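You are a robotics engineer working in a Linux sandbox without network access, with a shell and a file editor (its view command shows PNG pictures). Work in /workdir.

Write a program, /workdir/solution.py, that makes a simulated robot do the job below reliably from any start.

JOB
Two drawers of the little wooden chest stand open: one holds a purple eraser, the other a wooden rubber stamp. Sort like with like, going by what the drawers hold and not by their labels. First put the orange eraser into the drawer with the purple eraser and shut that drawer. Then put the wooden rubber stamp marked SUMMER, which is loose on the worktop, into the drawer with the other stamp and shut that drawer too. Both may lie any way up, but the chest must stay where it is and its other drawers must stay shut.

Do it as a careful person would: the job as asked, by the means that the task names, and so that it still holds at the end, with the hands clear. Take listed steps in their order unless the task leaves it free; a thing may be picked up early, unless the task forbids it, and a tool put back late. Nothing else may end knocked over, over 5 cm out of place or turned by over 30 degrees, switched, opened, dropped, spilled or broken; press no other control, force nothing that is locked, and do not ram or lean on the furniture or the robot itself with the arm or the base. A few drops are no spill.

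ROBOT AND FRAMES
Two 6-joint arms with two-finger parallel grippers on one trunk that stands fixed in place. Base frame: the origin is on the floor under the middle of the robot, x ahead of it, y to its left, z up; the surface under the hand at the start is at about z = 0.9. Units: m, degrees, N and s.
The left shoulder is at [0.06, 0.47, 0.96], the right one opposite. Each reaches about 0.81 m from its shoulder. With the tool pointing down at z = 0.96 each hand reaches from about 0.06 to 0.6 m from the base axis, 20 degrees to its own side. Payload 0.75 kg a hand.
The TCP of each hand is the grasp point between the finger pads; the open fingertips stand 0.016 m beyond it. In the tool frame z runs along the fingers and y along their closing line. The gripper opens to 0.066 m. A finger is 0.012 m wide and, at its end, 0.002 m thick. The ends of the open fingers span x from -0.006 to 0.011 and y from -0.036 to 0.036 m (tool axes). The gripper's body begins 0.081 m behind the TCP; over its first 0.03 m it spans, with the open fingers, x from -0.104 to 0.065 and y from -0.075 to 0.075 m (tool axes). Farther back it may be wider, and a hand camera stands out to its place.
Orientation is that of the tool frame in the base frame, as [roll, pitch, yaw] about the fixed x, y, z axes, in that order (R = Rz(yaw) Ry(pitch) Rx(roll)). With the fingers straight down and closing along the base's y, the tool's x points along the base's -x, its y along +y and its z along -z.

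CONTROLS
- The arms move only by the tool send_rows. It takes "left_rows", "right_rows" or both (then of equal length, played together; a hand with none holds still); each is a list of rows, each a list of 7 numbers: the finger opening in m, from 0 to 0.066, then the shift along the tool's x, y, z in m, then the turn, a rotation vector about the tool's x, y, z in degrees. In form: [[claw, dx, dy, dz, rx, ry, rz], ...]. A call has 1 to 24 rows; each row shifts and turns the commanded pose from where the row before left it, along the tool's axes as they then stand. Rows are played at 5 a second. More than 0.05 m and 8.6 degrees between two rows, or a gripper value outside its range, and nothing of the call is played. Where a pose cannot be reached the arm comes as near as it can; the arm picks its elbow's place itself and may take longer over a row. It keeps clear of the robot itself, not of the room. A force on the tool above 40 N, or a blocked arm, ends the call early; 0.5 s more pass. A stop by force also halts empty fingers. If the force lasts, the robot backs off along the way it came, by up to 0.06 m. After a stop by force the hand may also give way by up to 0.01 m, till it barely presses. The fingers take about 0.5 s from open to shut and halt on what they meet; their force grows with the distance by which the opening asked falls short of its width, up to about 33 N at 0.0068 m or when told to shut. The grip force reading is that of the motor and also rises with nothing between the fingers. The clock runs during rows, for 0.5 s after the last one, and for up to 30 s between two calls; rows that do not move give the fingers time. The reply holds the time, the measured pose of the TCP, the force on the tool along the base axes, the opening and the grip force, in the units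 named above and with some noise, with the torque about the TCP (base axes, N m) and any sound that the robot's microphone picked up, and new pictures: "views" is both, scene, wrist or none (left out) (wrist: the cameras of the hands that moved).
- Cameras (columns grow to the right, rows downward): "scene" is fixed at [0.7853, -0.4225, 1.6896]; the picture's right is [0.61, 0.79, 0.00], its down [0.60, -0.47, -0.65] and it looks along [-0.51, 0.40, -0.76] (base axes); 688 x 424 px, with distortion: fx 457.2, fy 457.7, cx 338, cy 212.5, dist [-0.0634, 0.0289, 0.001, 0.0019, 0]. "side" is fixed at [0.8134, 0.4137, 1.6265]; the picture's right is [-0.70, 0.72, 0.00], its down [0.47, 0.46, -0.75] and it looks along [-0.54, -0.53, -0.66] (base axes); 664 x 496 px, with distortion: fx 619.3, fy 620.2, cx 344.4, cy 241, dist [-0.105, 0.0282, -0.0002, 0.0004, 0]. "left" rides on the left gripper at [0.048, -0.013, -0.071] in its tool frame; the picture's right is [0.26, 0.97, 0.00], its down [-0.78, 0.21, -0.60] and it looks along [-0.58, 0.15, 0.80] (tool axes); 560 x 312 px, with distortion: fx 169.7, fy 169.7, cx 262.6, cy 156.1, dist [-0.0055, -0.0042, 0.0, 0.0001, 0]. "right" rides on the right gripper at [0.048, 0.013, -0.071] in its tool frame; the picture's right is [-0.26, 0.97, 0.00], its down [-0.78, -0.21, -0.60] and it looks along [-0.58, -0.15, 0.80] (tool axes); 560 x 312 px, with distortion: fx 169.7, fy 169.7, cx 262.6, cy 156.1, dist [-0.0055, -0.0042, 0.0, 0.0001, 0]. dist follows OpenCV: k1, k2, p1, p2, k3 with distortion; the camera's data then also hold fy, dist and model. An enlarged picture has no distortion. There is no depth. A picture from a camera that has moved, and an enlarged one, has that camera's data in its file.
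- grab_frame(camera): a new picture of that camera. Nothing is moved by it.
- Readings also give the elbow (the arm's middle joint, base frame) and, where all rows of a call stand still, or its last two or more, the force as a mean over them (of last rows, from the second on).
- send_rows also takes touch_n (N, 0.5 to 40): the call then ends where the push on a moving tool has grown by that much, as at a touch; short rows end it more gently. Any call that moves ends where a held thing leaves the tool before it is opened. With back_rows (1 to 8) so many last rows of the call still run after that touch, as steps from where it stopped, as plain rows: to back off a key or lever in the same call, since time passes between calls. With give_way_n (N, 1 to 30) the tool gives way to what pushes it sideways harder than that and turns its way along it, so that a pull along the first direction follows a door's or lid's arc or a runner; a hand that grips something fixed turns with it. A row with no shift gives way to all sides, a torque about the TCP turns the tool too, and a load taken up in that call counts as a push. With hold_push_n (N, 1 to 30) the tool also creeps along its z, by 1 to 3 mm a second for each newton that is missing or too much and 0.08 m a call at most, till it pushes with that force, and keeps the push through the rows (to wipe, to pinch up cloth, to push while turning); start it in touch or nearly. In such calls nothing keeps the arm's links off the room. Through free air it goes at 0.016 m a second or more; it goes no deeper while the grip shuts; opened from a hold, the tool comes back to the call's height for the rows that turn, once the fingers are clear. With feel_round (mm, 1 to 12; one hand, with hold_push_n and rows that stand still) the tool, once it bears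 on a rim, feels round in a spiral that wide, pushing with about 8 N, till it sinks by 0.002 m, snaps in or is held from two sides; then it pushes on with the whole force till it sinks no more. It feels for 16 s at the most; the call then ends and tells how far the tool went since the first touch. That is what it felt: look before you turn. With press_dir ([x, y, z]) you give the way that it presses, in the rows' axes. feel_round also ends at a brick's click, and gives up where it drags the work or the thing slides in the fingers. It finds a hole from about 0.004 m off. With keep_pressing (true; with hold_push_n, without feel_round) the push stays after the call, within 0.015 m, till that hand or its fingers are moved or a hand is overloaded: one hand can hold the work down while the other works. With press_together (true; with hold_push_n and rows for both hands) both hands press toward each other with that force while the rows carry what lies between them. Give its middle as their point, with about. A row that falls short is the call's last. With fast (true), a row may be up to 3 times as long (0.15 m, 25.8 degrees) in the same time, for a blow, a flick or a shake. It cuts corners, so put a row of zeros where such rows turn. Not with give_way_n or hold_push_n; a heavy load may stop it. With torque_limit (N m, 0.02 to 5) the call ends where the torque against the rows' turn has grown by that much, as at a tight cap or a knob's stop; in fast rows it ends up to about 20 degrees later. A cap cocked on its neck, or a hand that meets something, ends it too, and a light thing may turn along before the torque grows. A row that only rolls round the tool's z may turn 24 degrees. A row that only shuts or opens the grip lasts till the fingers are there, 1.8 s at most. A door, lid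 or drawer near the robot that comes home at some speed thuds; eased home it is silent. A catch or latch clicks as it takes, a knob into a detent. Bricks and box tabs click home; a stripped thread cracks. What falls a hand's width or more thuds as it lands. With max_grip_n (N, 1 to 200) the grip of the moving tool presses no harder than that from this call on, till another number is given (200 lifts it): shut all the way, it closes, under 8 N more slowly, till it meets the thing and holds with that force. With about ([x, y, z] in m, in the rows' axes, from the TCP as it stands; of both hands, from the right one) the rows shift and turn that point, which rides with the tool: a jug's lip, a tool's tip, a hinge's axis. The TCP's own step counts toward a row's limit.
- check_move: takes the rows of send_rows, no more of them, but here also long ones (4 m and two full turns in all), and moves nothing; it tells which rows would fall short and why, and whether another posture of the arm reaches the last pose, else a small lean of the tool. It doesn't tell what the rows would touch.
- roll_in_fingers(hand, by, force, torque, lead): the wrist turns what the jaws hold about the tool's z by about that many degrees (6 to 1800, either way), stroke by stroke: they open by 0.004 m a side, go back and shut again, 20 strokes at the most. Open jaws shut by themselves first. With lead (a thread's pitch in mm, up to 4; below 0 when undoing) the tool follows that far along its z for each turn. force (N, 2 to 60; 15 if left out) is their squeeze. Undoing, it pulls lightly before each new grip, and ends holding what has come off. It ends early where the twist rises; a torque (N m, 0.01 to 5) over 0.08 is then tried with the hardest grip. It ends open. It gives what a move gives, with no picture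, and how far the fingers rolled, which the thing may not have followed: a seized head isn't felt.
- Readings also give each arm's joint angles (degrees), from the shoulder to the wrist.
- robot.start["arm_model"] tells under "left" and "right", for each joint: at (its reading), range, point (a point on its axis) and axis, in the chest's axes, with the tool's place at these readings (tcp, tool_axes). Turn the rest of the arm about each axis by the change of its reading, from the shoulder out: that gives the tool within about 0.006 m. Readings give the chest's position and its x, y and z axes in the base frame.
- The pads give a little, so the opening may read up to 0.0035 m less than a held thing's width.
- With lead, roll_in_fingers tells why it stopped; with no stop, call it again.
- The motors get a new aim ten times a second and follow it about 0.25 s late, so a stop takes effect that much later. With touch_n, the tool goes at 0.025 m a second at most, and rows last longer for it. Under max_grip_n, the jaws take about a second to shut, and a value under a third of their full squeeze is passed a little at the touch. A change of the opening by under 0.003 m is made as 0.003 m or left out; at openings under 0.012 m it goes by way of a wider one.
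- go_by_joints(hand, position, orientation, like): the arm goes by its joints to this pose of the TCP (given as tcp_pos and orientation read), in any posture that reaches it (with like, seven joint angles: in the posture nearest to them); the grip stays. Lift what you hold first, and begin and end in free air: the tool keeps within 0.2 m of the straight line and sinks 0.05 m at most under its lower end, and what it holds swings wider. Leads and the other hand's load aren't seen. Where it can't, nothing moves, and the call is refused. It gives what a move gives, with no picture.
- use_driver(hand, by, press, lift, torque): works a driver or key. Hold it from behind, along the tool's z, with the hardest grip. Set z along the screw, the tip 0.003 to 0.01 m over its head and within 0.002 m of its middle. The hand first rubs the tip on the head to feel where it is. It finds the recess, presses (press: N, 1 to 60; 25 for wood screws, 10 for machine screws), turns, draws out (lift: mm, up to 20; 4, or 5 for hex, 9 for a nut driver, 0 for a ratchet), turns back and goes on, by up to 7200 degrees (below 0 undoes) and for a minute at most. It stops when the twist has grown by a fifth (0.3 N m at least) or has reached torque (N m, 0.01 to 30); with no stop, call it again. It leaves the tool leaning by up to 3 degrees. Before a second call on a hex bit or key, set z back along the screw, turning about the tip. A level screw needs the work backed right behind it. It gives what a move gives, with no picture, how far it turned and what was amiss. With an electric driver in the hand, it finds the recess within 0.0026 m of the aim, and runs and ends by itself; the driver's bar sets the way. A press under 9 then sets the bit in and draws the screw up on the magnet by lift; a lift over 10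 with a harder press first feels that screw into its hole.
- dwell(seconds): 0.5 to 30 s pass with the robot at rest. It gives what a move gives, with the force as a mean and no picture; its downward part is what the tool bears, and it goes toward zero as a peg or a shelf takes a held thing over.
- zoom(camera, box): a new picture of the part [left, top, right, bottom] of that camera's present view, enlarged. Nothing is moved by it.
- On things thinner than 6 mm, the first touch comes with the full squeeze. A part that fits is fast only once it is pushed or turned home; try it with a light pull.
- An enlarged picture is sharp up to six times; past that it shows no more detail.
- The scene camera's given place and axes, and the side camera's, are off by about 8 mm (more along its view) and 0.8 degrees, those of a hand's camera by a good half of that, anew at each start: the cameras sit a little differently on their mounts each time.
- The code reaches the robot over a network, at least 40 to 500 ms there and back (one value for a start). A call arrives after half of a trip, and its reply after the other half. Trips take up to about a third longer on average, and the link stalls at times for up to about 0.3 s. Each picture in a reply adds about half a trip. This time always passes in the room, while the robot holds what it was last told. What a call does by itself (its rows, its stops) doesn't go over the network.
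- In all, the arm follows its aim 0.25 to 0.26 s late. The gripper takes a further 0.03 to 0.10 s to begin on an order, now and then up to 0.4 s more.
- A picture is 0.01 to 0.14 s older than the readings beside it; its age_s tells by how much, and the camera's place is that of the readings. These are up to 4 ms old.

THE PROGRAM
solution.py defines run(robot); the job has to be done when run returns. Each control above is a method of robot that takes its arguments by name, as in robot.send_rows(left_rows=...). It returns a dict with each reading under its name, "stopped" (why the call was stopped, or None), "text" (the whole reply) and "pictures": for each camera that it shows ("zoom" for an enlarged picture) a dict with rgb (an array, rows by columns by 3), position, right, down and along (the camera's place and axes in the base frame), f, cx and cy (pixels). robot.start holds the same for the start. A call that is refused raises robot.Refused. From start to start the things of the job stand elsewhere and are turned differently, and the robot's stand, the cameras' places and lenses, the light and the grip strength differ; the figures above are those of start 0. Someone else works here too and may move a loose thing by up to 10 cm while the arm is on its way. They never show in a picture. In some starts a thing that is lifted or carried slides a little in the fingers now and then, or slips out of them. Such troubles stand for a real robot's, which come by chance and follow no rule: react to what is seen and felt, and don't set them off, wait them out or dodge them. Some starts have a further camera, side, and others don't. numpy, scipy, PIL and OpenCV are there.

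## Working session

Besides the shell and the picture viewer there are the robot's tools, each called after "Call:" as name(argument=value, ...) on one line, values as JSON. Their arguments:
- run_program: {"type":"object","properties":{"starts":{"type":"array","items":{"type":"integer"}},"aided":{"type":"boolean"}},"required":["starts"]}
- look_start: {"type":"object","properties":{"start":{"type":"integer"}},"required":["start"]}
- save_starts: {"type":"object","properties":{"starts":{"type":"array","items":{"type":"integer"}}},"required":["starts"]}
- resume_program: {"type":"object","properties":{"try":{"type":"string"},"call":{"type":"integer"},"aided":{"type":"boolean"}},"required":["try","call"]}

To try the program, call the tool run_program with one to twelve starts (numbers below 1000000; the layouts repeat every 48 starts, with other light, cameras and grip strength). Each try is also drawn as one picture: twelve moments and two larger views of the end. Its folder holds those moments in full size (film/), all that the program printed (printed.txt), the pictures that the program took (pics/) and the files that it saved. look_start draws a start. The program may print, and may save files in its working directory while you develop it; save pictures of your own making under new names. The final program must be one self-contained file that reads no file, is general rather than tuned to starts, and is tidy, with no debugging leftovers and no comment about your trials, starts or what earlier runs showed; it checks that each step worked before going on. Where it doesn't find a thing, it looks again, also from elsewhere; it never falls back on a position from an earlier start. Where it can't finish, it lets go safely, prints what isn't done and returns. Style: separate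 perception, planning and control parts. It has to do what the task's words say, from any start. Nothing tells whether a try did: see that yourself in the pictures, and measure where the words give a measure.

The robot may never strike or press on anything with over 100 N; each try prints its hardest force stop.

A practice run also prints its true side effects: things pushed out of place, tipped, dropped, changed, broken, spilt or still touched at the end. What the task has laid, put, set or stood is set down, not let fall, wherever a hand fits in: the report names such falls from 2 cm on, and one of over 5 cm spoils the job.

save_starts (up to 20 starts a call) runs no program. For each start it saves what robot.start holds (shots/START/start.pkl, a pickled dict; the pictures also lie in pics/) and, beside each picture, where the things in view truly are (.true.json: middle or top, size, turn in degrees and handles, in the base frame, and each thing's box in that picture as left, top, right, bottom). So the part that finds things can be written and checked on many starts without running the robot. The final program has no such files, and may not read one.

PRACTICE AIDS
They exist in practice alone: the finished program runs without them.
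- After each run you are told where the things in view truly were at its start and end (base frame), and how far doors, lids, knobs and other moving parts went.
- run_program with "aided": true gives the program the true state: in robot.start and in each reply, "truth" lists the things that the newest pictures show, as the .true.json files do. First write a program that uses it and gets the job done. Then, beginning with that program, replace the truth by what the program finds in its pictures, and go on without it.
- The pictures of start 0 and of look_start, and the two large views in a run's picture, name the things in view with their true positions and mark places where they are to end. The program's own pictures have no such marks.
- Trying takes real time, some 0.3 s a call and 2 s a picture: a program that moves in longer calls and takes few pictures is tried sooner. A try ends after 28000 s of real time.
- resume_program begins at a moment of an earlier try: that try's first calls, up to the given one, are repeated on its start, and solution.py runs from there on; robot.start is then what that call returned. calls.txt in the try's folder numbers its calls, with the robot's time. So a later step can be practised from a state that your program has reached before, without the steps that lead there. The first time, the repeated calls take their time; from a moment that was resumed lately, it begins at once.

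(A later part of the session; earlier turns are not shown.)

Call:
run_program(starts=[562,565,567,568,570,572,574,575,591,595,619,600], aided=false)

```text
start 562: the program ran to its end; ended at 422 s after 203 calls; force stops 0; side effects: none; picture: runs/037_start562/film.png
truly, at the start (base frame, m): eraser middle [0.399, -0.329, 0.906], turned -36.0 degrees; inside of the tags drawer top [0.521, -0.179, 0.958], turned -90.0 degrees; tags drawer middle [0.518, -0.179, 0.97], slid to 0.075 (shut 0.0, open 0.075); summer stamp middle [0.485, 0.185, 0.913], turned 96.0 degrees; inside of the gems drawer top [0.521, -0.1, 0.958], turned -90.0 degrees; gems drawer middle [0.518, -0.1, 0.97], slid to 0.075 (shut 0.0, open 0.075); eraser middle [0.54, -0.178, 0.964], turned -90.0 degrees; school stamp middle [0.54, -0.1, 0.971], turned -90.0 degrees; scraps drawer middle [0.593, -0.179, 0.92], slid to 0.0 (shut 0.0, open 0.075); foam square middle [0.533, 0.256, 0.901], turned -90.0 degrees; trim chest middle [0.6, -0.1, 0.952], turned -90.0 degrees; foam square middle [0.533, 0.243, 0.901], turned -90.0 degrees; foam square middle [0.545, 0.256, 0.901], turned -90.0 degrees; foam square middle [0.533, 0.231, 0.901], turned -90.0 degrees; foam square middle [0.545, 0.243, 0.901], turned -90.0 degrees; foam square middle [0.558, 0.256, 0.901], turned -90.0 degrees
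truly, at the end (base frame, m): eraser middle [0.579, -0.179, 0.97], turned -48.0 degrees; tags drawer middle [0.594, -0.179, 0.97], slid to 0.0013 (shut 0.0, open 0.075); summer stamp middle [0.589, -0.099, 0.971], turned 90.0 degrees; gems drawer middle [0.596, -0.1, 0.97], slid to 0.0 (shut 0.0, open 0.075); foam square middle [0.533, 0.256, 0.901], turned -90.0 degrees; foam square middle [0.533, 0.243, 0.901], turned -90.0 degrees; foam square middle [0.545, 0.256, 0.901], turned -90.0 degrees; foam square middle [0.533, 0.231, 0.901], turned -90.0 degrees; foam square middle [0.545, 0.243, 0.901], turned -90.0 degrees; foam square middle [0.558, 0.256, 0.901], turned -90.0 degrees
truly, parts that move: tags drawer slides from 0 (shut) to 75 (open) mm: 75 at the start, -0 to 75 on the way, 1.3 at the end; gems drawer slides from 0 (shut) to 75 (open) mm: 75 at the start, -0 to 75 on the way, 0 at the end; scraps drawer slides from 0 (shut) to 75 (open) mm: 0 at the start, 0 to 0 on the way, 0 at the end; buttons drawer slides from 0 (shut) to 75 (open) mm: 0 at the start, 0 to 0 on the way, 0 at the end; studs drawer slides from 0 (shut) to 75 (open) mm: 0 at the start, 0 to 0 on the way, 0 at the end; spares drawer slides from 0 (shut) to 75 (open) mm: 0 at the start, 0 to 0 on the way, 0 at the end
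Trying again: the orange eraser isn't where it was.
Done: put the orange eraser with the purple eraser
Trying again: the drawer isn't shut.
Done: shut the purple eraser's drawer
Trying again: the left arm stopped in row 20 (left hand): the held thing left the tool.
Done: put the SUMMER stamp with the other stamp
Done: shut the other stamp's drawer

start 565: the program ran to its end; ended at 347 s after 178 calls; force stops 0; side effects: none; picture: runs/037_start565/film.png
truly, at the start (base frame, m): eraser middle [0.489, -0.26, 0.906], turned 168.0 degrees; inside of the tags drawer top [0.521, -0.129, 0.958], turned -90.0 degrees; tags drawer middle [0.518, -0.129, 0.97], slid to 0.075 (shut 0.0, open 0.075); summer stamp middle [0.334, 0.007, 0.913], turned -110.0 degrees; inside of the gems drawer top [0.521, -0.05, 0.958], turned -90.0 degrees; gems drawer middle [0.518, -0.05, 0.97], slid to 0.075 (shut 0.0, open 0.075); eraser middle [0.54, -0.128, 0.964], turned -90.0 degrees; school stamp middle [0.54, -0.05, 0.971], turned -90.0 degrees; foam square middle [0.533, 0.306, 0.901], turned -90.0 degrees; foam square middle [0.533, 0.293, 0.901], turned -90.0 degrees; foam square middle [0.545, 0.306, 0.901], turned -90.0 degrees; foam square middle [0.533, 0.281, 0.901], turned -90.0 degrees; foam square middle [0.545, 0.293, 0.901], turned -90.0 degrees; foam square middle [0.558, 0.306, 0.901], turned -90.0 degrees; foam square middle [0.533, 0.268, 0.901], turned -90.0 degrees; foam square middle [0.545, 0.281, 0.901], turned -90.0 degrees
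truly, at the end (base frame, m): eraser middle [0.582, -0.123, 0.97], turned 45.0 degrees; tags drawer middle [0.596, -0.127, 0.97], slid to 0.0 (shut 0.0, open 0.075); summer stamp middle [0.582, -0.046, 0.971], turned -80.0 degrees; gems drawer middle [0.597, -0.048, 0.97], slid to 0.0 (shut 0.0, open 0.075); foam square middle [0.533, 0.306, 0.901], turned -90.0 degrees; foam square middle [0.533, 0.293, 0.901], turned -90.0 degrees; foam square middle [0.545, 0.306, 0.901], turned -90.0 degrees; foam square middle [0.533, 0.281, 0.901], turned -90.0 degrees; foam square middle [0.545, 0.293, 0.901], turned -90.0 degrees; foam square middle [0.533, 0.268, 0.901], turned -90.0 degrees; foam square middle [0.558, 0.306, 0.901], turned -90.0 degrees; foam square middle [0.545, 0.281, 0.901], turned -90.0 degrees; foam square middle [0.558, 0.293, 0.901], turned -90.0 degrees; foam square middle [0.545, 0.268, 0.901], turned -90.0 degrees; foam square middle [0.57, 0.306, 0.901], turned -90.0 degrees; foam square middle [0.558, 0.281, 0.901], turned -90.0 degrees
truly, parts that move: tags drawer slides from 0 (shut) to 75 (open) mm: 75 at the start, -0 to 75 on the way, 0 at the end; gems drawer slides from 0 (shut) to 75 (open) mm: 75 at the start, -0 to 75 on the way, 0 at the end; spares drawer slides from 0 (shut) to 75 (open) mm: 0 at the start, 0 to 0 on the way, 0 at the end; buttons drawer slides from 0 (shut) to 75 (open) mm: 0 at the start, 0 to 0 on the way, 0 at the end; studs drawer slides from 0 (shut) to 75 (open) mm: 0 at the start, 0 to 0 on the way, 0 at the end; scraps drawer slides from 0 (shut) to 75 (open) mm: 0 at the start, 0 to 0 on the way, 0 at the end
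Done: put the orange eraser with the purple eraser
Done: shut the purple eraser's drawer
Done: put the SUMMER stamp with the other stamp
Trying again: the drawer isn't shut.
Done: shut the other stamp's drawer

start 567: the program ran to its end; ended at 331 s after 169 calls; force stops 0; side effects: none; picture: runs/037_start567/film.png
truly, at the start (base frame, m): eraser middle [0.504, -0.334, 0.906], turned -66.0 degrees; inside of the tags drawer top [0.521, -0.129, 0.958], turned -90.0 degrees; tags drawer middle [0.518, -0.129, 0.97], slid to 0.075 (shut 0.0, open 0.075); summer stamp middle [0.502, 0.157, 0.913], turned 128.0 degrees; inside of the gems drawer top [0.521, -0.05, 0.958], turned -90.0 degrees; gems drawer middle [0.518, -0.05, 0.97], slid to 0.075 (shut 0.0, open 0.075); eraser middle [0.54, -0.128, 0.964], turned -90.0 degrees; school stamp middle [0.54, -0.05, 0.971], turned -90.0 degrees; trim chest middle [0.6, -0.05, 0.952], turned -90.0 degrees; spares drawer middle [0.593, -0.05, 0.92], slid to 0.0 (shut 0.0, open 0.075); foam square liner middle [0.57, 0.25, 0.9], turned -90.0 degrees
truly, at the end (base frame, m): eraser middle [0.58, -0.125, 0.97], turned 43.0 degrees; tags drawer middle [0.594, -0.128, 0.97], slid to 0.0 (shut 0.0, open 0.075); summer stamp middle [0.581, -0.049, 0.971], turned 89.0 degrees; gems drawer middle [0.594, -0.049, 0.97], slid to 0.0001 (shut 0.0, open 0.075); foam square middle [0.533, 0.268, 0.901], turned -90.0 degrees; foam square middle [0.545, 0.256, 0.901], turned -90.0 degrees
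truly, parts that move: tags drawer slides from 0 (shut) to 75 (open) mm: 75 at the start, -0 to 75 on the way, 0 at the end; gems drawer slides from 0 (shut) to 75 (open) mm: 75 at the start, -0 to 75 on the way, 0.1 at the end; spares drawer slides from 0 (shut) to 75 (open) mm: 0 at the start, 0 to 0 on the way, 0 at the end; studs drawer slides from 0 (shut) to 75 (open) mm: 0 at the start, 0 to 0 on the way, 0 at the end; buttons drawer slides from 0 (shut) to 75 (open) mm: 0 at the start, 0 to 0 on the way, 0 at the end; scraps drawer slides from 0 (shut) to 75 (open) mm: 0 at the start, 0 to 0 on the way, 0 at the end
Done: put the orange eraser with the purple eraser
Done: shut the purple eraser's drawer
Done: put the SUMMER stamp with the other stamp
Done: shut the other stamp's drawer

start 568: the program ran to its end; ended at 332 s after 192 calls; force stops 0; side effects: none; picture: runs/037_start568/film.png
truly, at the start (base frame, m): eraser middle [0.323, -0.318, 0.906], turned -88.0 degrees; inside of the tags drawer top [0.521, -0.129, 0.958], turned -90.0 degrees; tags drawer middle [0.518, -0.129, 0.97], slid to 0.075 (shut 0.0, open 0.075); summer stamp middle [0.434, 0.24, 0.913], turned 177.0 degrees; inside of the gems drawer top [0.521, -0.05, 0.958], turned -90.0 degrees; gems drawer middle [0.518, -0.05, 0.97], slid to 0.075 (shut 0.0, open 0.075); eraser middle [0.54, -0.128, 0.964], turned -90.0 degrees; school stamp middle [0.54, -0.05, 0.971], turned -90.0 degrees; foam square middle [0.533, 0.306, 0.901], turned -90.0 degrees; foam square middle [0.533, 0.293, 0.901], turned -90.0 degrees; foam square middle [0.545, 0.306, 0.901], turned -90.0 degrees; foam square middle [0.533, 0.281, 0.901], turned -90.0 degrees; foam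 square middle [0.545, 0.293, 0.901], turned -90.0 degrees; foam square middle [0.558, 0.306, 0.901], turned -90.0 degrees; foam square middle [0.533, 0.268, 0.901], turned -90.0 degrees; foam square middle [0.545, 0.281, 0.901], turned -90.0 degrees
truly, at the end (base frame, m): eraser middle [0.575, -0.129, 0.964], turned 57.0 degrees; inside of the tags drawer top [0.596, -0.129, 0.958], turned -90.0 degrees; tags drawer middle [0.593, -0.129, 0.97], slid to 0.0002 (shut 0.0, open 0.075); summer stamp middle [0.58, -0.05, 0.971], turned 82.0 degrees; inside of the gems drawer top [0.596, -0.05, 0.958], turned -90.0 degrees; gems drawer middle [0.593, -0.05, 0.97], slid to 0.0004 (shut 0.0, open 0.075); foam square middle [0.533, 0.306, 0.901], turned -90.0 degrees; foam square middle [0.533, 0.293, 0.901], turned -90.0 degrees; foam square middle [0.545, 0.306, 0.901], turned -90.0 degrees; foam square middle [0.533, 0.281, 0.901], turned -90.0 degrees; foam square middle [0.545, 0.293, 0.901], turned -90.0 degrees; foam square middle [0.533, 0.268, 0.901], turned -90.0 degrees; foam square middle [0.558, 0.306, 0.901], turned -90.0 degrees; foam square middle [0.545, 0.281, 0.901], turned -90.0 degrees; foam square middle [0.558, 0.293, 0.901], turned -90.0 degrees; foam square middle [0.545, 0.268, 0.901], turned -90.0 degrees
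truly, parts that move: tags drawer slides from 0 (shut) to 75 (open) mm: 75 at the start, -0 to 75 on the way, 0.2 at the end; gems drawer slides from 0 (shut) to 75 (open) mm: 75 at the start, -0 to 75 on the way, 0.4 at the end; buttons drawer slides from 0 (shut) to 75 (open) mm: 0 at the start, 0 to 0 on the way, 0 at the end; spares drawer slides from 0 (shut) to 75 (open) mm: 0 at the start, 0 to 0 on the way, 0 at the end; studs drawer slides from 0 (shut) to 75 (open) mm: 0 at the start, 0 to 0 on the way, 0 at the end; scraps drawer slides from 0 (shut) to 75 (open) mm: 0 at the start, 0 to 0 on the way, 0 at the end; second right drawer unit drawer slides from 0 (shut) to 475 (open) mm: 0 at the start, 0 to 0 on the way, 0 at the end; second middle drawer unit drawer slides from 0 (shut) to 475 (open) mm: 0 at the start, 0 to 0 on the way, 0 at the end
Done: put the orange eraser with the purple eraser
Done: shut the purple eraser's drawer
Done: put the SUMMER stamp with the other stamp
Done: shut the other stamp's drawer

start 570: the program ran to its end; ended at 307 s after 159 calls; force stops 0; side effects: none; picture: runs/037_start570/film.png
truly, at the start (base frame, m): eraser middle [0.356, -0.108, 0.906], turned -67.0 degrees; inside of the tags drawer top [0.521, -0.029, 0.958], turned -90.0 degrees; tags drawer middle [0.518, -0.029, 0.97], slid to 0.075 (shut 0.0, open 0.075); summer stamp middle [0.387, 0.128, 0.913], turned 155.0 degrees; inside of the gems drawer top [0.521, 0.05, 0.958], turned -90.0 degrees; gems drawer middle [0.518, 0.05, 0.97], slid to 0.075 (shut 0.0, open 0.075); school stamp middle [0.54, 0.05, 0.971], turned -90.0 degrees; eraser middle [0.54, -0.028, 0.964], turned -90.0 degrees; buttons drawer middle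 [0.593, 0.129, 0.97], slid to 0.0 (shut 0.0, open 0.075); trim chest middle [0.6, 0.05, 0.952], turned -90.0 degrees; studs drawer middle [0.593, 0.129, 0.92], slid to 0.0 (shut 0.0, open 0.075); foam square middle [0.558, 0.306, 0.901], turned -90.0 degrees
truly, at the end (base frame, m): eraser middle [0.581, -0.029, 0.964], turned 61.0 degrees; tags drawer middle [0.598, -0.029, 0.97], slid to 0.0 (shut 0.0, open 0.075); summer stamp middle [0.582, 0.05, 0.971], turned 90.0 degrees; gems drawer middle [0.597, 0.05, 0.97], slid to 0.0 (shut 0.0, open 0.075); foam square middle [0.533, 0.368, 0.901], turned -90.0 degrees; foam square middle [0.545, 0.344, 0.901], turned -90.0 degrees; foam square middle [0.545, 0.331, 0.901], turned -90.0 degrees; foam square middle [0.558, 0.356, 0.901], turned -90.0 degrees; foam square middle [0.558, 0.331, 0.901], turned -90.0 degrees; foam square liner middle [0.57, 0.35, 0.9], turned -90.0 degrees; foam square middle [0.558, 0.319, 0.901], turned -90.0 degrees; foam square middle [0.57, 0.344, 0.901], turned -90.0 degrees; foam square middle [0.582, 0.368, 0.901], turned -90.0 degrees; foam square middle [0.57, 0.331, 0.901], turned -90.0 degrees; foam square middle [0.558, 0.306, 0.901], turned -90.0 degrees; foam square middle [0.595, 0.406, 0.901], turned -90.0 degrees
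truly, parts that move: tags drawer slides from 0 (shut) to 75 (open) mm: 75 at the start, -0 to 75 on the way, 0 at the end; gems drawer slides from 0 (shut) to 75 (open) mm: 75 at the start, -0 to 75 on the way, 0 at the end; buttons drawer slides from 0 (shut) to 75 (open) mm: 0 at the start, 0 to 0 on the way, 0 at the end; studs drawer slides from 0 (shut) to 75 (open) mm: 0 at the start, 0 to 0 on the way, 0 at the end; spares drawer slides from 0 (shut) to 75 (open) mm: 0 at the start, 0 to 0 on the way, 0 at the end; second middle drawer unit drawer slides from 0 (shut) to 475 (open) mm: 0 at the start, 0 to 0 on the way, 0 at the end; scraps drawer slides from 0 (shut) to 75 (open) mm: 0 at the start, 0 to 0 on the way, 0 at the end
Trying again: what the drawers hold doesn't show well.
Trying again: the orange eraser isn't where it was.
Done: put the orange eraser with the purple eraser
Done: shut the purple eraser's drawer
Done: put the SUMMER stamp with the other stamp
Done: shut the other stamp's drawer

start 572: the program ran to its end; ended at 295 s after 172 calls; force stops 0; side effects: none; picture: runs/037_start572/film.png
truly, at the start (base frame, m): eraser middle [0.318, -0.24, 0.906], turned -39.0 degrees; inside of the tags drawer top [0.521, -0.129, 0.958], turned -90.0 degrees; tags drawer middle [0.518, -0.129, 0.97], slid to 0.075 (shut 0.0, open 0.075); summer stamp middle [0.378, 0.131, 0.913], turned -164.0 degrees; inside of the gems drawer top [0.521, -0.05, 0.958], turned -90.0 degrees; gems drawer middle [0.518, -0.05, 0.97], slid to 0.075 (shut 0.0, open 0.075); eraser middle [0.54, -0.128, 0.964], turned -90.0 degrees; school stamp middle [0.54, -0.05, 0.971], turned -90.0 degrees; foam square middle [0.533, 0.306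, 0.901], turned -90.0 degrees; foam square middle [0.533, 0.293, 0.901], turned -90.0 degrees; foam square middle [0.545, 0.306, 0.901], turned -90.0 degrees; foam square middle [0.533, 0.281, 0.901], turned -90.0 degrees; foam square middle [0.545, 0.293, 0.901], turned -90.0 degrees; foam square middle [0.558, 0.306, 0.901], turned -90.0 degrees; foam square middle [0.533, 0.268, 0.901], turned -90.0 degrees; foam square middle [0.545, 0.281, 0.901], turned -90.0 degrees
truly, at the end (base frame, m): eraser middle [0.581, -0.124, 0.97], turned 43.0 degrees; inside of the tags drawer top [0.598, -0.128, 0.958], turned -90.0 degrees; tags drawer middle [0.595, -0.128, 0.97], slid to 0.0001 (shut 0.0, open 0.075); summer stamp middle [0.583, -0.046, 0.971], turned -89.0 degrees; inside of the gems drawer top [0.598, -0.049, 0.958], turned -90.0 degrees; gems drawer middle [0.596, -0.049, 0.97], slid to 0.0001 (shut 0.0, open 0.075); foam square middle [0.533, 0.306, 0.901], turned -90.0 degrees; foam square middle [0.533, 0.293, 0.901], turned -90.0 degrees; foam square middle [0.545, 0.306, 0.901], turned -90.0 degrees; foam square middle [0.533, 0.281, 0.901], turned -90.0 degrees; foam square middle [0.545, 0.293, 0.901], turned -90.0 degrees; foam square middle [0.533, 0.268, 0.901], turned -90.0 degrees; foam square middle [0.558, 0.306, 0.901], turned -90.0 degrees; foam square middle [0.545, 0.281, 0.901], turned -90.0 degrees; foam square middle [0.558, 0.293, 0.901], turned -90.0 degrees; foam square middle [0.545, 0.268, 0.901], turned -90.0 degrees
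truly, parts that move: tags drawer slides from 0 (shut) to 75 (open) mm: 75 at the start, -0 to 75 on the way, 0.1 at the end; gems drawer slides from 0 (shut) to 75 (open) mm: 75 at the start, -0 to 75 on the way, 0.1 at the end; scraps drawer slides from 0 (shut) to 75 (open) mm: 0 at the start, 0 to 0 on the way, 0 at the end; buttons drawer slides from 0 (shut) to 75 (open) mm: 0 at the start, 0 to 0 on the way, 0 at the end; studs drawer slides from 0 (shut) to 75 (open) mm: 0 at the start, 0 to 0 on the way, 0 at the end; spares drawer slides from 0 (shut) to 75 (open) mm: 0 at the start, 0 to 0 on the way, 0 at the end
Done: put the orange eraser with the purple eraser
Done: shut the purple eraser's drawer
Done: put the SUMMER stamp with the other stamp
Done: shut the other stamp's drawer

start 574: the program ran to its end; ended at 334 s after 193 calls; force stops 0; side effects: none; picture: runs/037_start574/film.png
truly, at the start (base frame, m): eraser middle [0.33, -0.302, 0.906], turned -129.0 degrees; inside of the tags drawer top [0.521, -0.129, 0.958], turned -90.0 degrees; tags drawer middle [0.518, -0.129, 0.97], slid to 0.075 (shut 0.0, open 0.075); summer stamp middle [0.427, 0.234, 0.913], turned -173.0 degrees; inside of the gems drawer top [0.521, -0.05, 0.958], turned -90.0 degrees; gems drawer middle [0.518, -0.05, 0.97], slid to 0.075 (shut 0.0, open 0.075); eraser middle [0.54, -0.128, 0.964], turned -90.0 degrees; school stamp middle [0.54, -0.05, 0.971], turned -90.0 degrees; foam square middle [0.533, 0.306, 0.901], turned -90.0 degrees; foam square middle [0.533, 0.293, 0.901], turned -90.0 degrees; foam square middle [0.545, 0.306, 0.901], turned -90.0 degrees; foam square middle [0.533, 0.281, 0.901], turned -90.0 degrees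; foam square middle [0.545, 0.293, 0.901], turned -90.0 degrees; foam square middle [0.558, 0.306, 0.901], turned -90.0 degrees; foam square middle [0.533, 0.268, 0.901], turned -90.0 degrees; foam square middle [0.545, 0.281, 0.901], turned -90.0 degrees
truly, at the end (base frame, m): eraser middle [0.578, -0.128, 0.964], turned -124.0 degrees; inside of the tags drawer top [0.599, -0.128, 0.958], turned -90.0 degrees; tags drawer middle [0.596, -0.128, 0.97], slid to 0.0 (shut 0.0, open 0.075); summer stamp middle [0.581, -0.049, 0.971], turned 89.0 degrees; inside of the gems drawer top [0.598, -0.049, 0.958], turned -90.0 degrees; gems drawer middle [0.596, -0.049, 0.97], slid to 0.0 (shut 0.0, open 0.075); foam square middle [0.533, 0.306, 0.901], turned -90.0 degrees; foam square middle [0.533, 0.293, 0.901], turned -90.0 degrees; foam square middle [0.545, 0.306, 0.901], turned -90.0 degrees; foam square middle [0.533, 0.281, 0.901], turned -90.0 degrees; foam square middle [0.545, 0.293, 0.901], turned -90.0 degrees; foam square middle [0.533, 0.268, 0.901], turned -90.0 degrees; foam square middle [0.558, 0.306, 0.901], turned -90.0 degrees; foam square middle [0.545, 0.281, 0.901], turned -90.0 degrees; foam square middle [0.558, 0.293, 0.901], turned -90.0 degrees; foam square middle [0.545, 0.268, 0.901], turned -90.0 degrees
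truly, parts that move: tags drawer slides from 0 (shut) to 75 (open) mm: 75 at the start, -0 to 75 on the way, 0 at the end; gems drawer slides from 0 (shut) to 75 (open) mm: 75 at the start, -0 to 75 on the way, 0 at the end; buttons drawer slides from 0 (shut) to 75 (open) mm: 0 at the start, 0 to 0 on the way, 0 at the end; spares drawer slides from 0 (shut) to 75 (open) mm: 0 at the start, 0 to 0 on the way, 0 at the end; studs drawer slides from 0 (shut) to 75 (open) mm: 0 at the start, 0 to 0 on the way, 0 at the end; scraps drawer slides from 0 (shut) to 75 (open) mm: 0 at the start, 0 to 0 on the way, 0 at the end
Done: put the orange eraser with the purple eraser
Done: shut the purple eraser's drawer
Trying again: the SUMMER stamp isn't where it was.
Done: put the SUMMER stamp with the other stamp
Done: shut the other stamp's drawer

start 575: the program ran to its end; ended at 406 s after 209 calls; force stops 0; side effects: none; picture: runs/037_start575/film.png
truly, at the start (base frame, m): eraser middle [0.413, -0.155, 0.906], turned 27.0 degrees; inside of the tags drawer top [0.521, -0.129, 0.958], turned -90.0 degrees; tags drawer middle [0.518, -0.129, 0.97], slid to 0.075 (shut 0.0, open 0.075); summer stamp middle [0.462, 0.11, 0.913], turned 89.0 degrees; inside of the gems drawer top [0.521, -0.05, 0.958], turned -90.0 degrees; gems drawer middle [0.518, -0.05, 0.97], slid to 0.075 (shut 0.0, open 0.075); eraser middle [0.54, -0.128, 0.964], turned -90.0 degrees; school stamp middle [0.54, -0.05, 0.971], turned -90.0 degrees; foam square middle [0.533, 0.306, 0.901], turned -90.0 degrees; foam square middle [0.533, 0.293, 0.901], turned -90.0 degrees; foam square middle [0.545, 0.306, 0.901], turned -90.0 degrees; foam square middle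 [0.533, 0.281, 0.901], turned -90.0 degrees; foam square middle [0.545, 0.293, 0.901], turned -90.0 degrees; foam square middle [0.558, 0.306, 0.901], turned -90.0 degrees; foam square middle [0.533, 0.268, 0.901], turned -90.0 degrees; foam square middle [0.545, 0.281, 0.901], turned -90.0 degrees
truly, at the end (base frame, m): eraser middle [0.579, -0.126, 0.97], turned 43.0 degrees; inside of the tags drawer top [0.596, -0.128, 0.958], turned -91.0 degrees; tags drawer middle [0.594, -0.128, 0.97], slid to 0.0001 (shut 0.0, open 0.075); summer stamp middle [0.578, -0.05, 0.971], turned 93.0 degrees; inside of the gems drawer top [0.597, -0.05, 0.958], turned -91.0 degrees; gems drawer middle [0.594, -0.05, 0.97], slid to 0.0004 (shut 0.0, open 0.075); foam square middle [0.533, 0.306, 0.901], turned -90.0 degrees; foam square middle [0.533, 0.293, 0.901], turned -90.0 degrees; foam square middle [0.545, 0.306, 0.901], turned -90.0 degrees; foam square middle [0.533, 0.281, 0.901], turned -90.0 degrees; foam square middle [0.545, 0.293, 0.901], turned -90.0 degrees; foam square middle [0.533, 0.268, 0.901], turned -90.0 degrees; foam square middle [0.558, 0.306, 0.901], turned -90.0 degrees; foam square middle [0.545, 0.281, 0.901], turned -90.0 degrees; foam square middle [0.558, 0.293, 0.901], turned -90.0 degrees; foam square middle [0.545, 0.268, 0.901], turned -90.0 degrees
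truly, parts that move: tags drawer slides from 0 (shut) to 75 (open) mm: 75 at the start, -0 to 75 on the way, 0.1 at the end; gems drawer slides from 0 (shut) to 75 (open) mm: 75 at the start, 0.4 to 75 on the way, 0.4 at the end; spares drawer slides from 0 (shut) to 75 (open) mm: 0 at the start, 0 to 0 on the way, 0 at the end; buttons drawer slides from 0 (shut) to 75 (open) mm: 0 at the start, 0 to 0 on the way, 0 at the end; studs drawer slides from 0 (shut) to 75 (open) mm: 0 at the start, 0 to 0 on the way, 0 at the end; top middle drawer unit drawer slides from 0 (shut) to 475 (open) mm: 0 at the start, 0 to 0 on the way, 0 at the end; scraps drawer slides from 0 (shut) to 75 (open) mm: 0 at the start, 0 to 0 on the way, 0 at the end; second middle drawer unit drawer slides from 0 (shut) to 475 (open) mm: 0 at the start, 0 to 0 on the way, 0 at the end
Done: put the orange eraser with the purple eraser
Done: shut the purple eraser's drawer
Trying again: the SUMMER stamp isn't where it was.
Done: put the SUMMER stamp with the other stamp
Done: shut the other stamp's drawer

start 591: the program ran to its end; ended at 303 s after 163 calls; force stops 0; side effects: none; picture: runs/037_start591/film.png
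truly, at the start (base frame, m): eraser middle [0.473, 0.286, 0.906], turned -39.0 degrees; inside of the tags drawer top [0.521, 0.471, 0.958], turned -90.0 degrees; tags drawer middle [0.518, 0.471, 0.97], slid to 0.075 (shut 0.0, open 0.075); summer stamp middle [0.364, 0.708, 0.913], turned 74.0 degrees; inside of the gems drawer top [0.521, 0.55, 0.958], turned -90.0 degrees; gems drawer middle [0.518, 0.55, 0.97], slid to 0.075 (shut 0.0, open 0.075); eraser middle [0.54, 0.472, 0.964], turned -90.0 degrees; school stamp middle [0.54, 0.55, 0.971], turned -90.0 degrees; scraps drawer middle [0.593, 0.471, 0.92], slid to 0.0 (shut 0.0, open 0.075)
truly, at the end (base frame, m): eraser middle [0.583, 0.468, 0.97], turned -45.0 degrees; tags drawer middle [0.597, 0.472, 0.97], slid to 0.0001 (shut 0.0, open 0.075); summer stamp middle [0.573, 0.549, 0.971], turned 81.0 degrees; gems drawer middle [0.598, 0.551, 0.97], slid to 0.0 (shut 0.0, open 0.075); eraser middle [0.619, 0.472, 0.964], turned -90.0 degrees; school stamp middle [0.62, 0.55, 0.971], turned -90.0 degrees; scraps drawer middle [0.598, 0.472, 0.92], slid to 0.0 (shut 0.0, open 0.075); trim chest middle [0.605, 0.551, 0.952], turned -90.0 degrees; buttons drawer middle [0.599, 0.629, 0.97], slid to 0.0 (shut 0.0, open 0.075); spares drawer middle [0.598, 0.551, 0.92], slid to 0.0 (shut 0.0, open 0.075); studs drawer middle [0.599, 0.629, 0.92], slid to 0.0 (shut 0.0, open 0.075)
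truly, parts that move: tags drawer slides from 0 (shut) to 75 (open) mm: 75 at the start, -0 to 75 on the way, 0.1 at the end; gems drawer slides from 0 (shut) to 75 (open) mm: 75 at the start, -0 to 75 on the way, 0 at the end; scraps drawer slides from 0 (shut) to 75 (open) mm: 0 at the start, 0 to 0 on the way, 0 at the end; spares drawer slides from 0 (shut) to 75 (open) mm: 0 at the start, 0 to 0 on the way, 0 at the end; buttons drawer slides from 0 (shut) to 75 (open) mm: 0 at the start, 0 to 0 on the way, 0 at the end; studs drawer slides from 0 (shut) to 75 (open) mm: 0 at the start, 0 to 0 on the way, 0 at the end; top middle drawer unit drawer slides from 0 (shut) to 475 (open) mm: 0 at the start, 0 to 0 on the way, 0 at the end; top right drawer unit drawer slides from 0 (shut) to 475 (open) mm: 0 at the start, 0 to 0 on the way, 0 at the end
Done: put the orange eraser with the purple eraser
Done: shut the purple eraser's drawer
Done: put the SUMMER stamp with the other stamp
Trying again: the drawer isn't shut.
Done: shut the other stamp's drawer

start 595: the program ran to its end; ended at 330 s after 192 calls; force stops 0; side effects: none; picture: runs/037_start595/film.png
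truly, at the start (base frame, m): eraser middle [0.406, -0.295, 0.906], turned 145.0 degrees; inside of the tags drawer top [0.521, -0.179, 0.958], turned -90.0 degrees; tags drawer middle [0.518, -0.179, 0.97], slid to 0.075 (shut 0.0, open 0.075); summer stamp middle [0.484, -0.072, 0.913], turned -100.0 degrees; inside of the gems drawer top [0.521, -0.1, 0.958], turned -90.0 degrees; gems drawer middle [0.518, -0.1, 0.97], slid to 0.075 (shut 0.0, open 0.075); eraser middle [0.54, -0.178, 0.964], turned -90.0 degrees; school stamp middle [0.54, -0.1, 0.971], turned -90.0 degrees; foam square middle [0.533, 0.256, 0.901], turned -90.0 degrees; foam square middle [0.533, 0.243, 0.901], turned -90.0 degrees; foam square middle [0.545, 0.256, 0.901], turned -90.0 degrees; trim chest middle [0.6, -0.1, 0.952], turned -90.0 degrees; foam square middle [0.533, 0.231, 0.901], turned -90.0 degrees; foam square middle [0.545, 0.243, 0.901], turned -90.0 degrees; foam square middle [0.558, 0.256, 0.901], turned -90.0 degrees; spares drawer middle [0.593, -0.1, 0.92], slid to 0.0 (shut 0.0, open 0.075)
truly, at the end (base frame, m): eraser middle [0.583, -0.175, 0.97], turned 45.0 degrees; tags drawer middle [0.598, -0.178, 0.97], slid to 0.0 (shut 0.0, open 0.075); summer stamp middle [0.586, -0.098, 0.971], turned -89.0 degrees; gems drawer middle [0.597, -0.099, 0.97], slid to 0.0 (shut 0.0, open 0.075); foam square middle [0.533, 0.256, 0.901], turned -90.0 degrees; foam square middle [0.533, 0.243, 0.901], turned -90.0 degrees; foam square middle [0.545, 0.256, 0.901], turned -90.0 degrees
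truly, parts that move: tags drawer slides from 0 (shut) to 75 (open) mm: 75 at the start, -0 to 75 on the way, 0 at the end; gems drawer slides from 0 (shut) to 75 (open) mm: 75 at the start, -0 to 75 on the way, 0 at the end; spares drawer slides from 0 (shut) to 75 (open) mm: 0 at the start, 0 to 0 on the way, 0 at the end; buttons drawer slides from 0 (shut) to 75 (open) mm: 0 at the start, 0 to 0 on the way, 0 at the end; studs drawer slides from 0 (shut) to 75 (open) mm: 0 at the start, 0 to 0 on the way, 0 at the end; top middle drawer unit drawer slides from 0 (shut) to 475 (open) mm: 0 at the start, 0 to 0 on the way, 0 at the end; scraps drawer slides from 0 (shut) to 75 (open) mm: 0 at the start, 0 to 0 on the way, 0 at the end; second middle drawer unit drawer slides from 0 (shut) to 475 (open) mm: 0 at the start, 0 to 0 on the way, 0 at the end
Done: put the orange eraser with the purple eraser
Done: shut the purple eraser's drawer
Done: put the SUMMER stamp with the other stamp
Done: shut the other stamp's drawer

start 619: the program ran to its end; ended at 594 s after 252 calls; force stops 0; side effects: none; picture: runs/037_start619/film.png
truly, at the start (base frame, m): eraser middle [0.369, -0.238, 0.906], turned 0.0 degrees; inside of the tags drawer top [0.571, -0.179, 0.958], turned -90.0 degrees; tags drawer middle [0.568, -0.179, 0.97], slid to 0.075 (shut 0.0, open 0.075); summer stamp middle [0.511, -0.083, 0.913], turned -176.0 degrees; inside of the gems drawer top [0.571, -0.1, 0.958], turned -90.0 degrees; gems drawer middle [0.568, -0.1, 0.97], slid to 0.075 (shut 0.0, open 0.075); eraser middle [0.59, -0.178, 0.964], turned -90.0 degrees; school stamp middle [0.59, -0.1, 0.971], turned -90.0 degrees; foam square middle [0.583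, 0.256, 0.901], turned -90.0 degrees; foam square middle [0.583, 0.243, 0.901], turned -90.0 degrees; foam square middle [0.595, 0.256, 0.901], turned -90.0 degrees; top left drawer unit drawer middle [0.527, 0.55, 0.779], slid to 0.0 (shut 0.0, open 0.475)
truly, at the end (base frame, m): eraser middle [0.628, -0.176, 0.97], turned 46.0 degrees; tags drawer middle [0.643, -0.179, 0.97], slid to 0.0001 (shut 0.0, open 0.075); summer stamp middle [0.634, -0.1, 0.971], turned 89.0 degrees; gems drawer middle [0.645, -0.1, 0.97], slid to 0.0 (shut 0.0, open 0.075)
truly, parts that move: tags drawer slides from 0 (shut) to 75 (open) mm: 75 at the start, -0 to 75 on the way, 0.1 at the end; gems drawer slides from 0 (shut) to 75 (open) mm: 75 at the start, -0 to 75 on the way, 0 at the end; top left drawer unit drawer slides from 0 (shut) to 475 (open) mm: 0 at the start, 0 to 0 on the way, 0 at the end; scraps drawer slides from 0 (shut) to 75 (open) mm: 0 at the start, 0 to 0 on the way, 0 at the end; spares drawer slides from 0 (shut) to 75 (open) mm: 0 at the start, 0 to 0 on the way, 0 at the end; buttons drawer slides from 0 (shut) to 75 (open) mm: 0 at the start, 0 to 0 on the way, 0 at the end; studs drawer slides from 0 (shut) to 75 (open) mm: 0 at the start, 0 to 0 on the way, 0 at the end; top middle drawer unit drawer slides from 0 (shut) to 475 (open) mm: 0 at the start, 0 to 0 on the way, 0 at the end
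Done: put the orange eraser with the purple eraser
Done: shut the purple eraser's drawer
Trying again: the SUMMER stamp isn't where it was.
Trying again: the right arm stopped in row 11 (right hand): the held thing left the tool.
Done: put the SUMMER stamp with the other stamp
Done: shut the other stamp's drawer

start 600: the program ran to its end; ended at 322 s after 164 calls; force stops 0; side effects: none; picture: runs/037_start600/film.png
truly, at the start (base frame, m): eraser middle [0.354, -0.082, 0.906], turned -20.0 degrees; inside of the tags drawer top [0.521, 0.071, 0.958], turned -90.0 degrees; tags drawer middle [0.518, 0.071, 0.97], slid to 0.075 (shut 0.0, open 0.075); summer stamp middle [0.524, 0.305, 0.913], turned 160.0 degrees; inside of the gems drawer top [0.521, 0.15, 0.958], turned -90.0 degrees; gems drawer middle [0.518, 0.15, 0.97], slid to 0.075 (shut 0.0, open 0.075); school stamp middle [0.54, 0.15, 0.971], turned -90.0 degrees; eraser middle [0.54, 0.072, 0.964], turned -90.0 degrees; buttons drawer middle [0.593, 0.229, 0.97], slid to 0.0 (shut 0.0, open 0.075); trim chest middle [0.6, 0.15, 0.952], turned -90.0 degrees; studs drawer middle [0.593, 0.229, 0.92], slid to 0.0 (shut 0.0, open 0.075); foam square middle [0.558, 0.407, 0.901], turned -90.0 degrees; foam square middle [0.57, 0.394, 0.901], turned -90.0 degrees; foam square middle [0.57, 0.407, 0.901], turned -90.0 degrees
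truly, at the end (base frame, m): eraser middle [0.578, 0.058, 0.97], turned 0.0 degrees; inside of the tags drawer top [0.595, 0.071, 0.958], turned -90.0 degrees; tags drawer middle [0.592, 0.071, 0.97], slid to 0.0001 (shut 0.0, open 0.075); summer stamp middle [0.575, 0.148, 0.971], turned 94.0 degrees; inside of the gems drawer top [0.595, 0.15, 0.958], turned -90.0 degrees; gems drawer middle [0.592, 0.15, 0.97], slid to 0.0001 (shut 0.0, open 0.075); foam square middle [0.558, 0.407, 0.901], turned -90.0 degrees; foam square liner middle [0.57, 0.45, 0.9], turned -90.0 degrees; foam square middle [0.57, 0.407, 0.901], turned -90.0 degrees; foam square middle [0.57, 0.394, 0.901], turned -90.0 degrees; foam square middle [0.582, 0.394, 0.901], turned -90.0 degrees; foam square middle [0.595, 0.394, 0.901], turned -90.0 degrees; foam square middle [0.607, 0.394, 0.901], turned -90.0 degrees; top right drawer unit drawer middle [0.477, -0.4, 0.779], slid to 0.0 (shut 0.0, open 0.475)
truly, parts that move: tags drawer slides from 0 (shut) to 75 (open) mm: 75 at the start, -0 to 75 on the way, 0.1 at the end; gems drawer slides from 0 (shut) to 75 (open) mm: 75 at the start, -0 to 75 on the way, 0.1 at the end; buttons drawer slides from 0 (shut) to 75 (open) mm: 0 at the start, 0 to 0 on the way, 0 at the end; studs drawer slides from 0 (shut) to 75 (open) mm: 0 at the start, 0 to 0 on the way, 0 at the end; spares drawer slides from 0 (shut) to 75 (open) mm: 0 at the start, 0 to 0 on the way, 0 at the end; scraps drawer slides from 0 (shut) to 75 (open) mm: 0 at the start, 0 to 0 on the way, 0 at the end; top right drawer unit drawer slides from 0 (shut) to 475 (open) mm: 0 at the start, 0 to 0 on the way, 0 at the end
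Done: put the orange eraser with the purple eraser
Done: shut the purple eraser's drawer
Trying again: the SUMMER stamp isn't where it was.
Done: put the SUMMER stamp with the other stamp
Done: shut the other stamp's drawer
```

View /workdir/runs/037_start562/film.png

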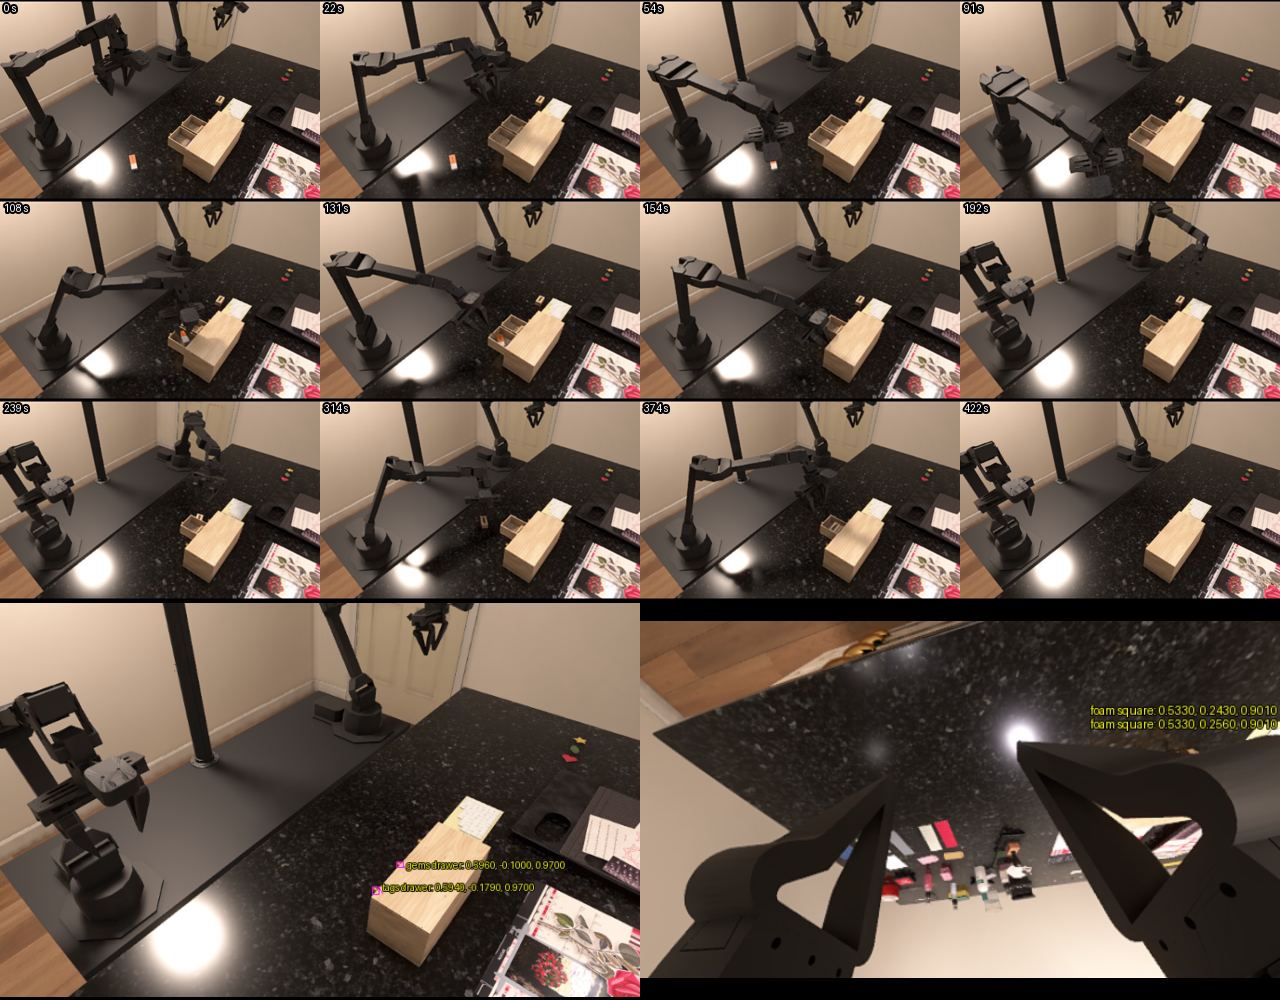

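View /workdir/runs/037_start619/film.png

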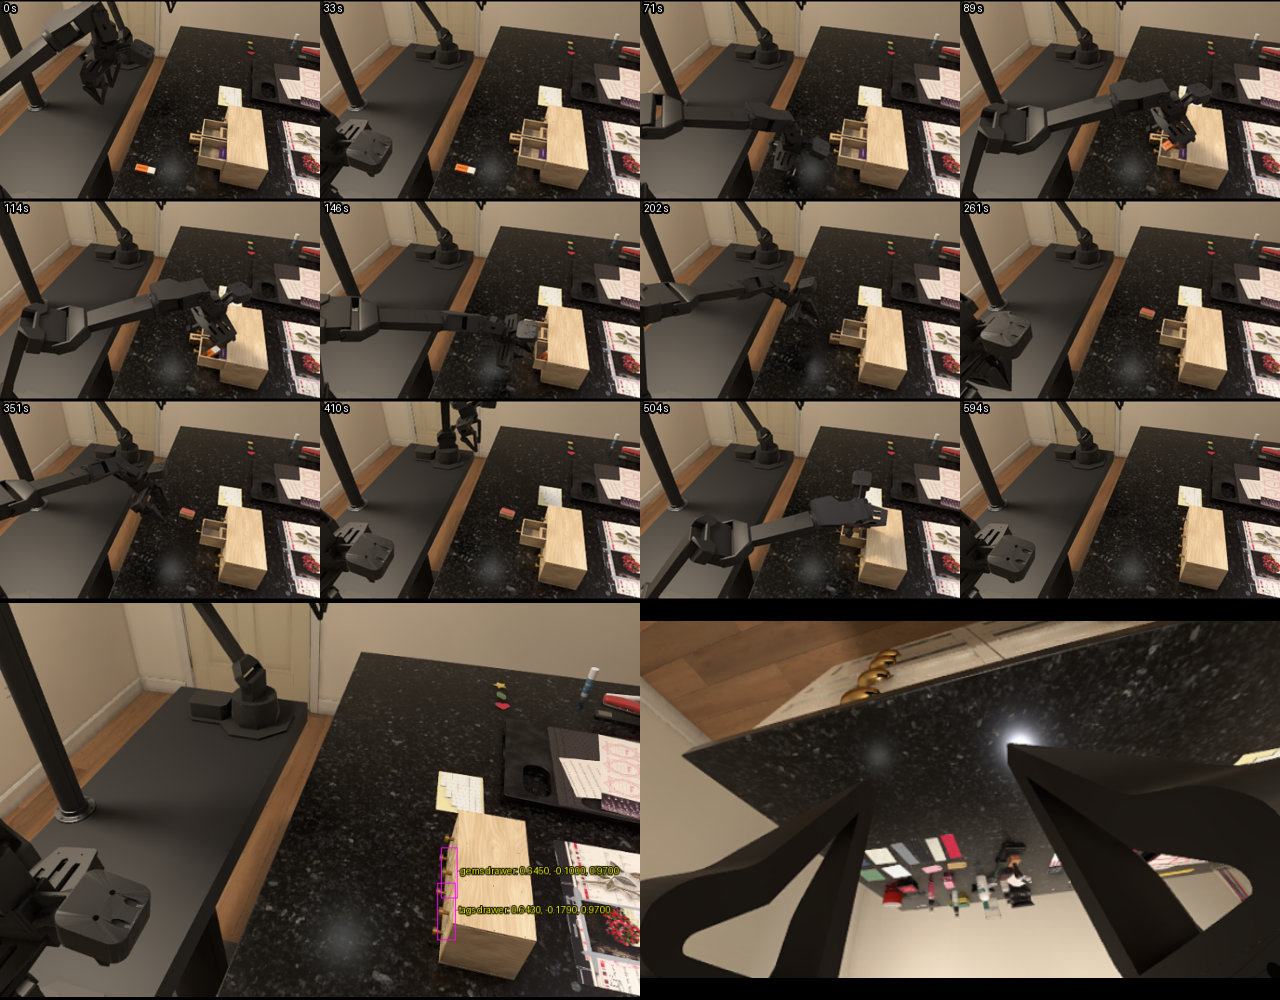

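View /workdir/runs/037_start600/film.png

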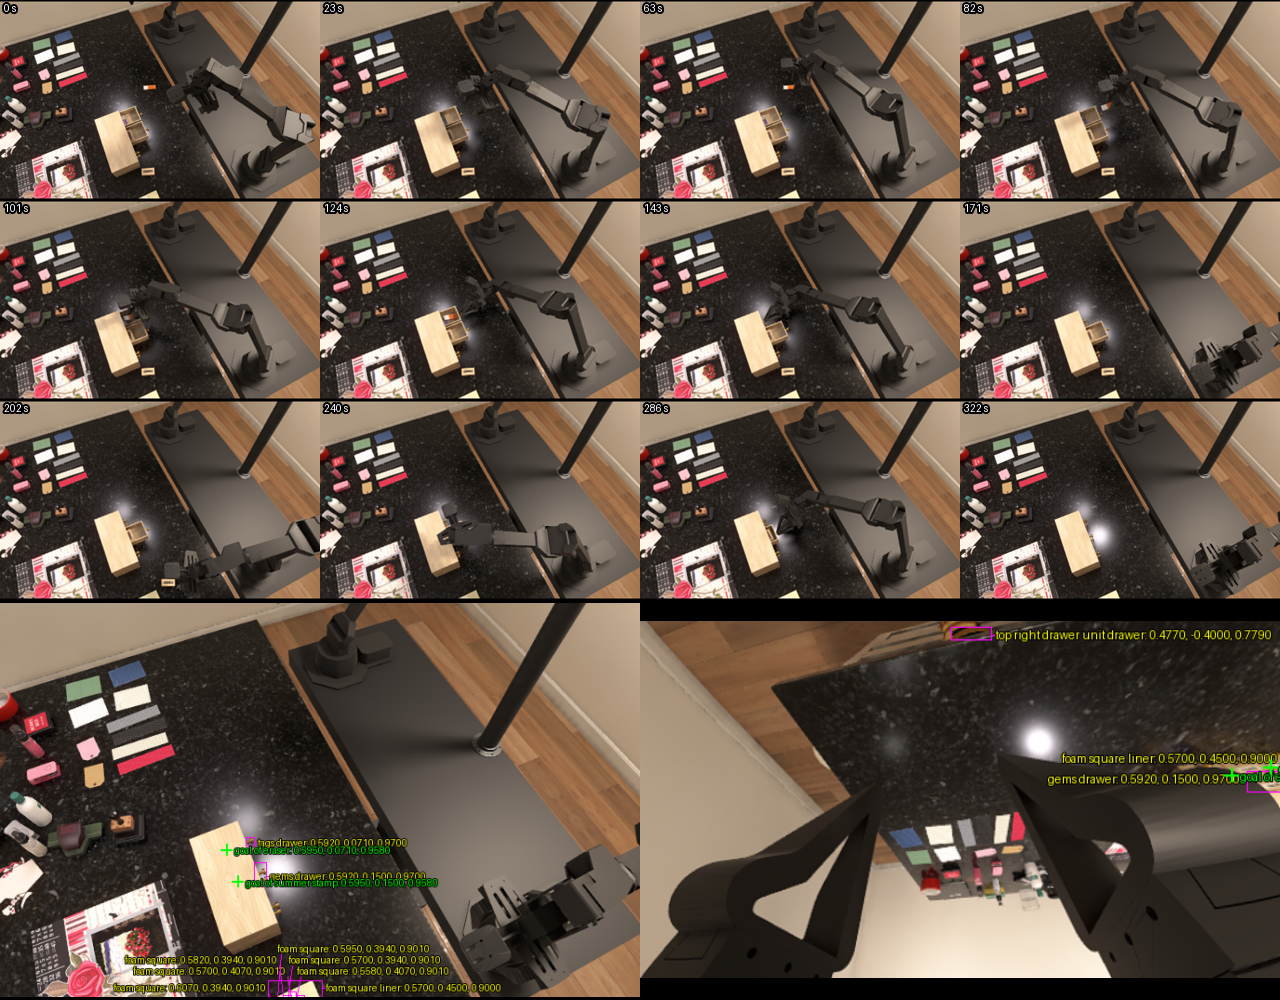

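```bash
cd /workdir && sed -n 95,215p runs/037_start619/calls.txt | cut -c1-150
```

```text
95 205.8 s send_rows
96 206.2 s zoom
97 207.4 s zoom
98 210.2 s send_rows
99 211.4 s go_by_joints
100 211.8 s zoom
101 212.7 s zoom
102 213.5 s zoom
103 215.7 s zoom
104 226.5 s send_rows
105 226.9 s zoom
106 227.8 s zoom
107 230.4 s send_rows
108 230.8 s zoom
109 231.7 s zoom
110 234.4 s send_rows
111 236.5 s send_rows
112 238.0 s send_rows
113 241.7 s send_rows
114 242.8 s go_by_joints
115 243.2 s zoom
116 244.1 s zoom
117 244.9 s zoom
118 248.4 s zoom
119 249.1 s zoom
120 252.5 s zoom
121 261.0 s send_rows
122 263.0 s send_rows
123 263.6 s zoom
124 264.6 s zoom
125 265.4 s zoom
126 268.7 s zoom
127 271.6 s zoom
128 274.4 s zoom
129 277.4 s zoom
130 278.3 s zoom
131 279.1 s zoom
132 282.1 s zoom
133 283.9 s zoom
134 287.1 s zoom
135 293.4 s send_rows
136 293.8 s zoom
137 300.3 s send_rows
138 306.2 s send_rows
139 307.9 s send_rows
140 308.3 s zoom
141 314.8 s send_rows
142 315.9 s send_rows
143 316.3 s zoom
144 350.8 s send_rows
145 351.3 s zoom
146 352.3 s zoom
147 353.0 s zoom
148 356.2 s zoom
149 359.6 s zoom
150 362.7 s zoom
151 368.2 s send_rows
152 368.6 s zoom
153 369.6 s zoom
154 370.3 s zoom
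155 373.4 s zoom
156 375.2 s zoom
157 377.0 s zoom
158 382.2 s send_rows
159 387.2 s send_rows
160 387.6 s zoom
161 388.6 s zoom
162 389.3 s zoom
163 392.5 s zoom
164 394.1 s zoom
165 395.6 s zoom
166 400.2 s send_rows
167 400.6 s zoom
168 401.6 s zoom
169 402.3 s zoom
170 405.4 s zoom
171 408.1 s zoom
172 409.9 s zoom
173 427.8 s send_rows
174 428.4 s zoom
175 431.1 s send_rows
176 431.5 s zoom
177 434.2 s send_rows
178 435.6 s send_rows
179 437.6 s send_rows
180 439.1 s send_rows
181 442.3 s send_rows
182 446.8 s send_rows
183 447.2 s zoom
184 448.2 s zoom
185 452.3 s send_rows
186 454.3 s send_rows
187 457.2 s send_rows
188 468.7 s send_rows
189 469.8 s send_rows
190 474.4 s send_rows
191 474.9 s zoom
192 475.7 s zoom
193 478.4 s send_rows
194 478.8 s zoom
195 479.6 s zoom
196 482.3 s send_rows
197 484.2 s send_rows
198 485.7 s send_rows
199 488.9 s send_rows
200 489.3 s zoom
201 492.4 s send_rows
202 492.8 s zoom
203 493.9 s zoom
204 499.6 s send_rows
205 500.1 s zoom
206 501.1 s zoom
207 503.5 s send_rows
208 504.0 s zoom
209 505.0 s zoom
210 508.1 s send_rows
211 508.5 s zoom
212 509.5 s zoom
213 512.5 s send_rows
214 512.9 s zoom
215 515.6 s send_rows
```

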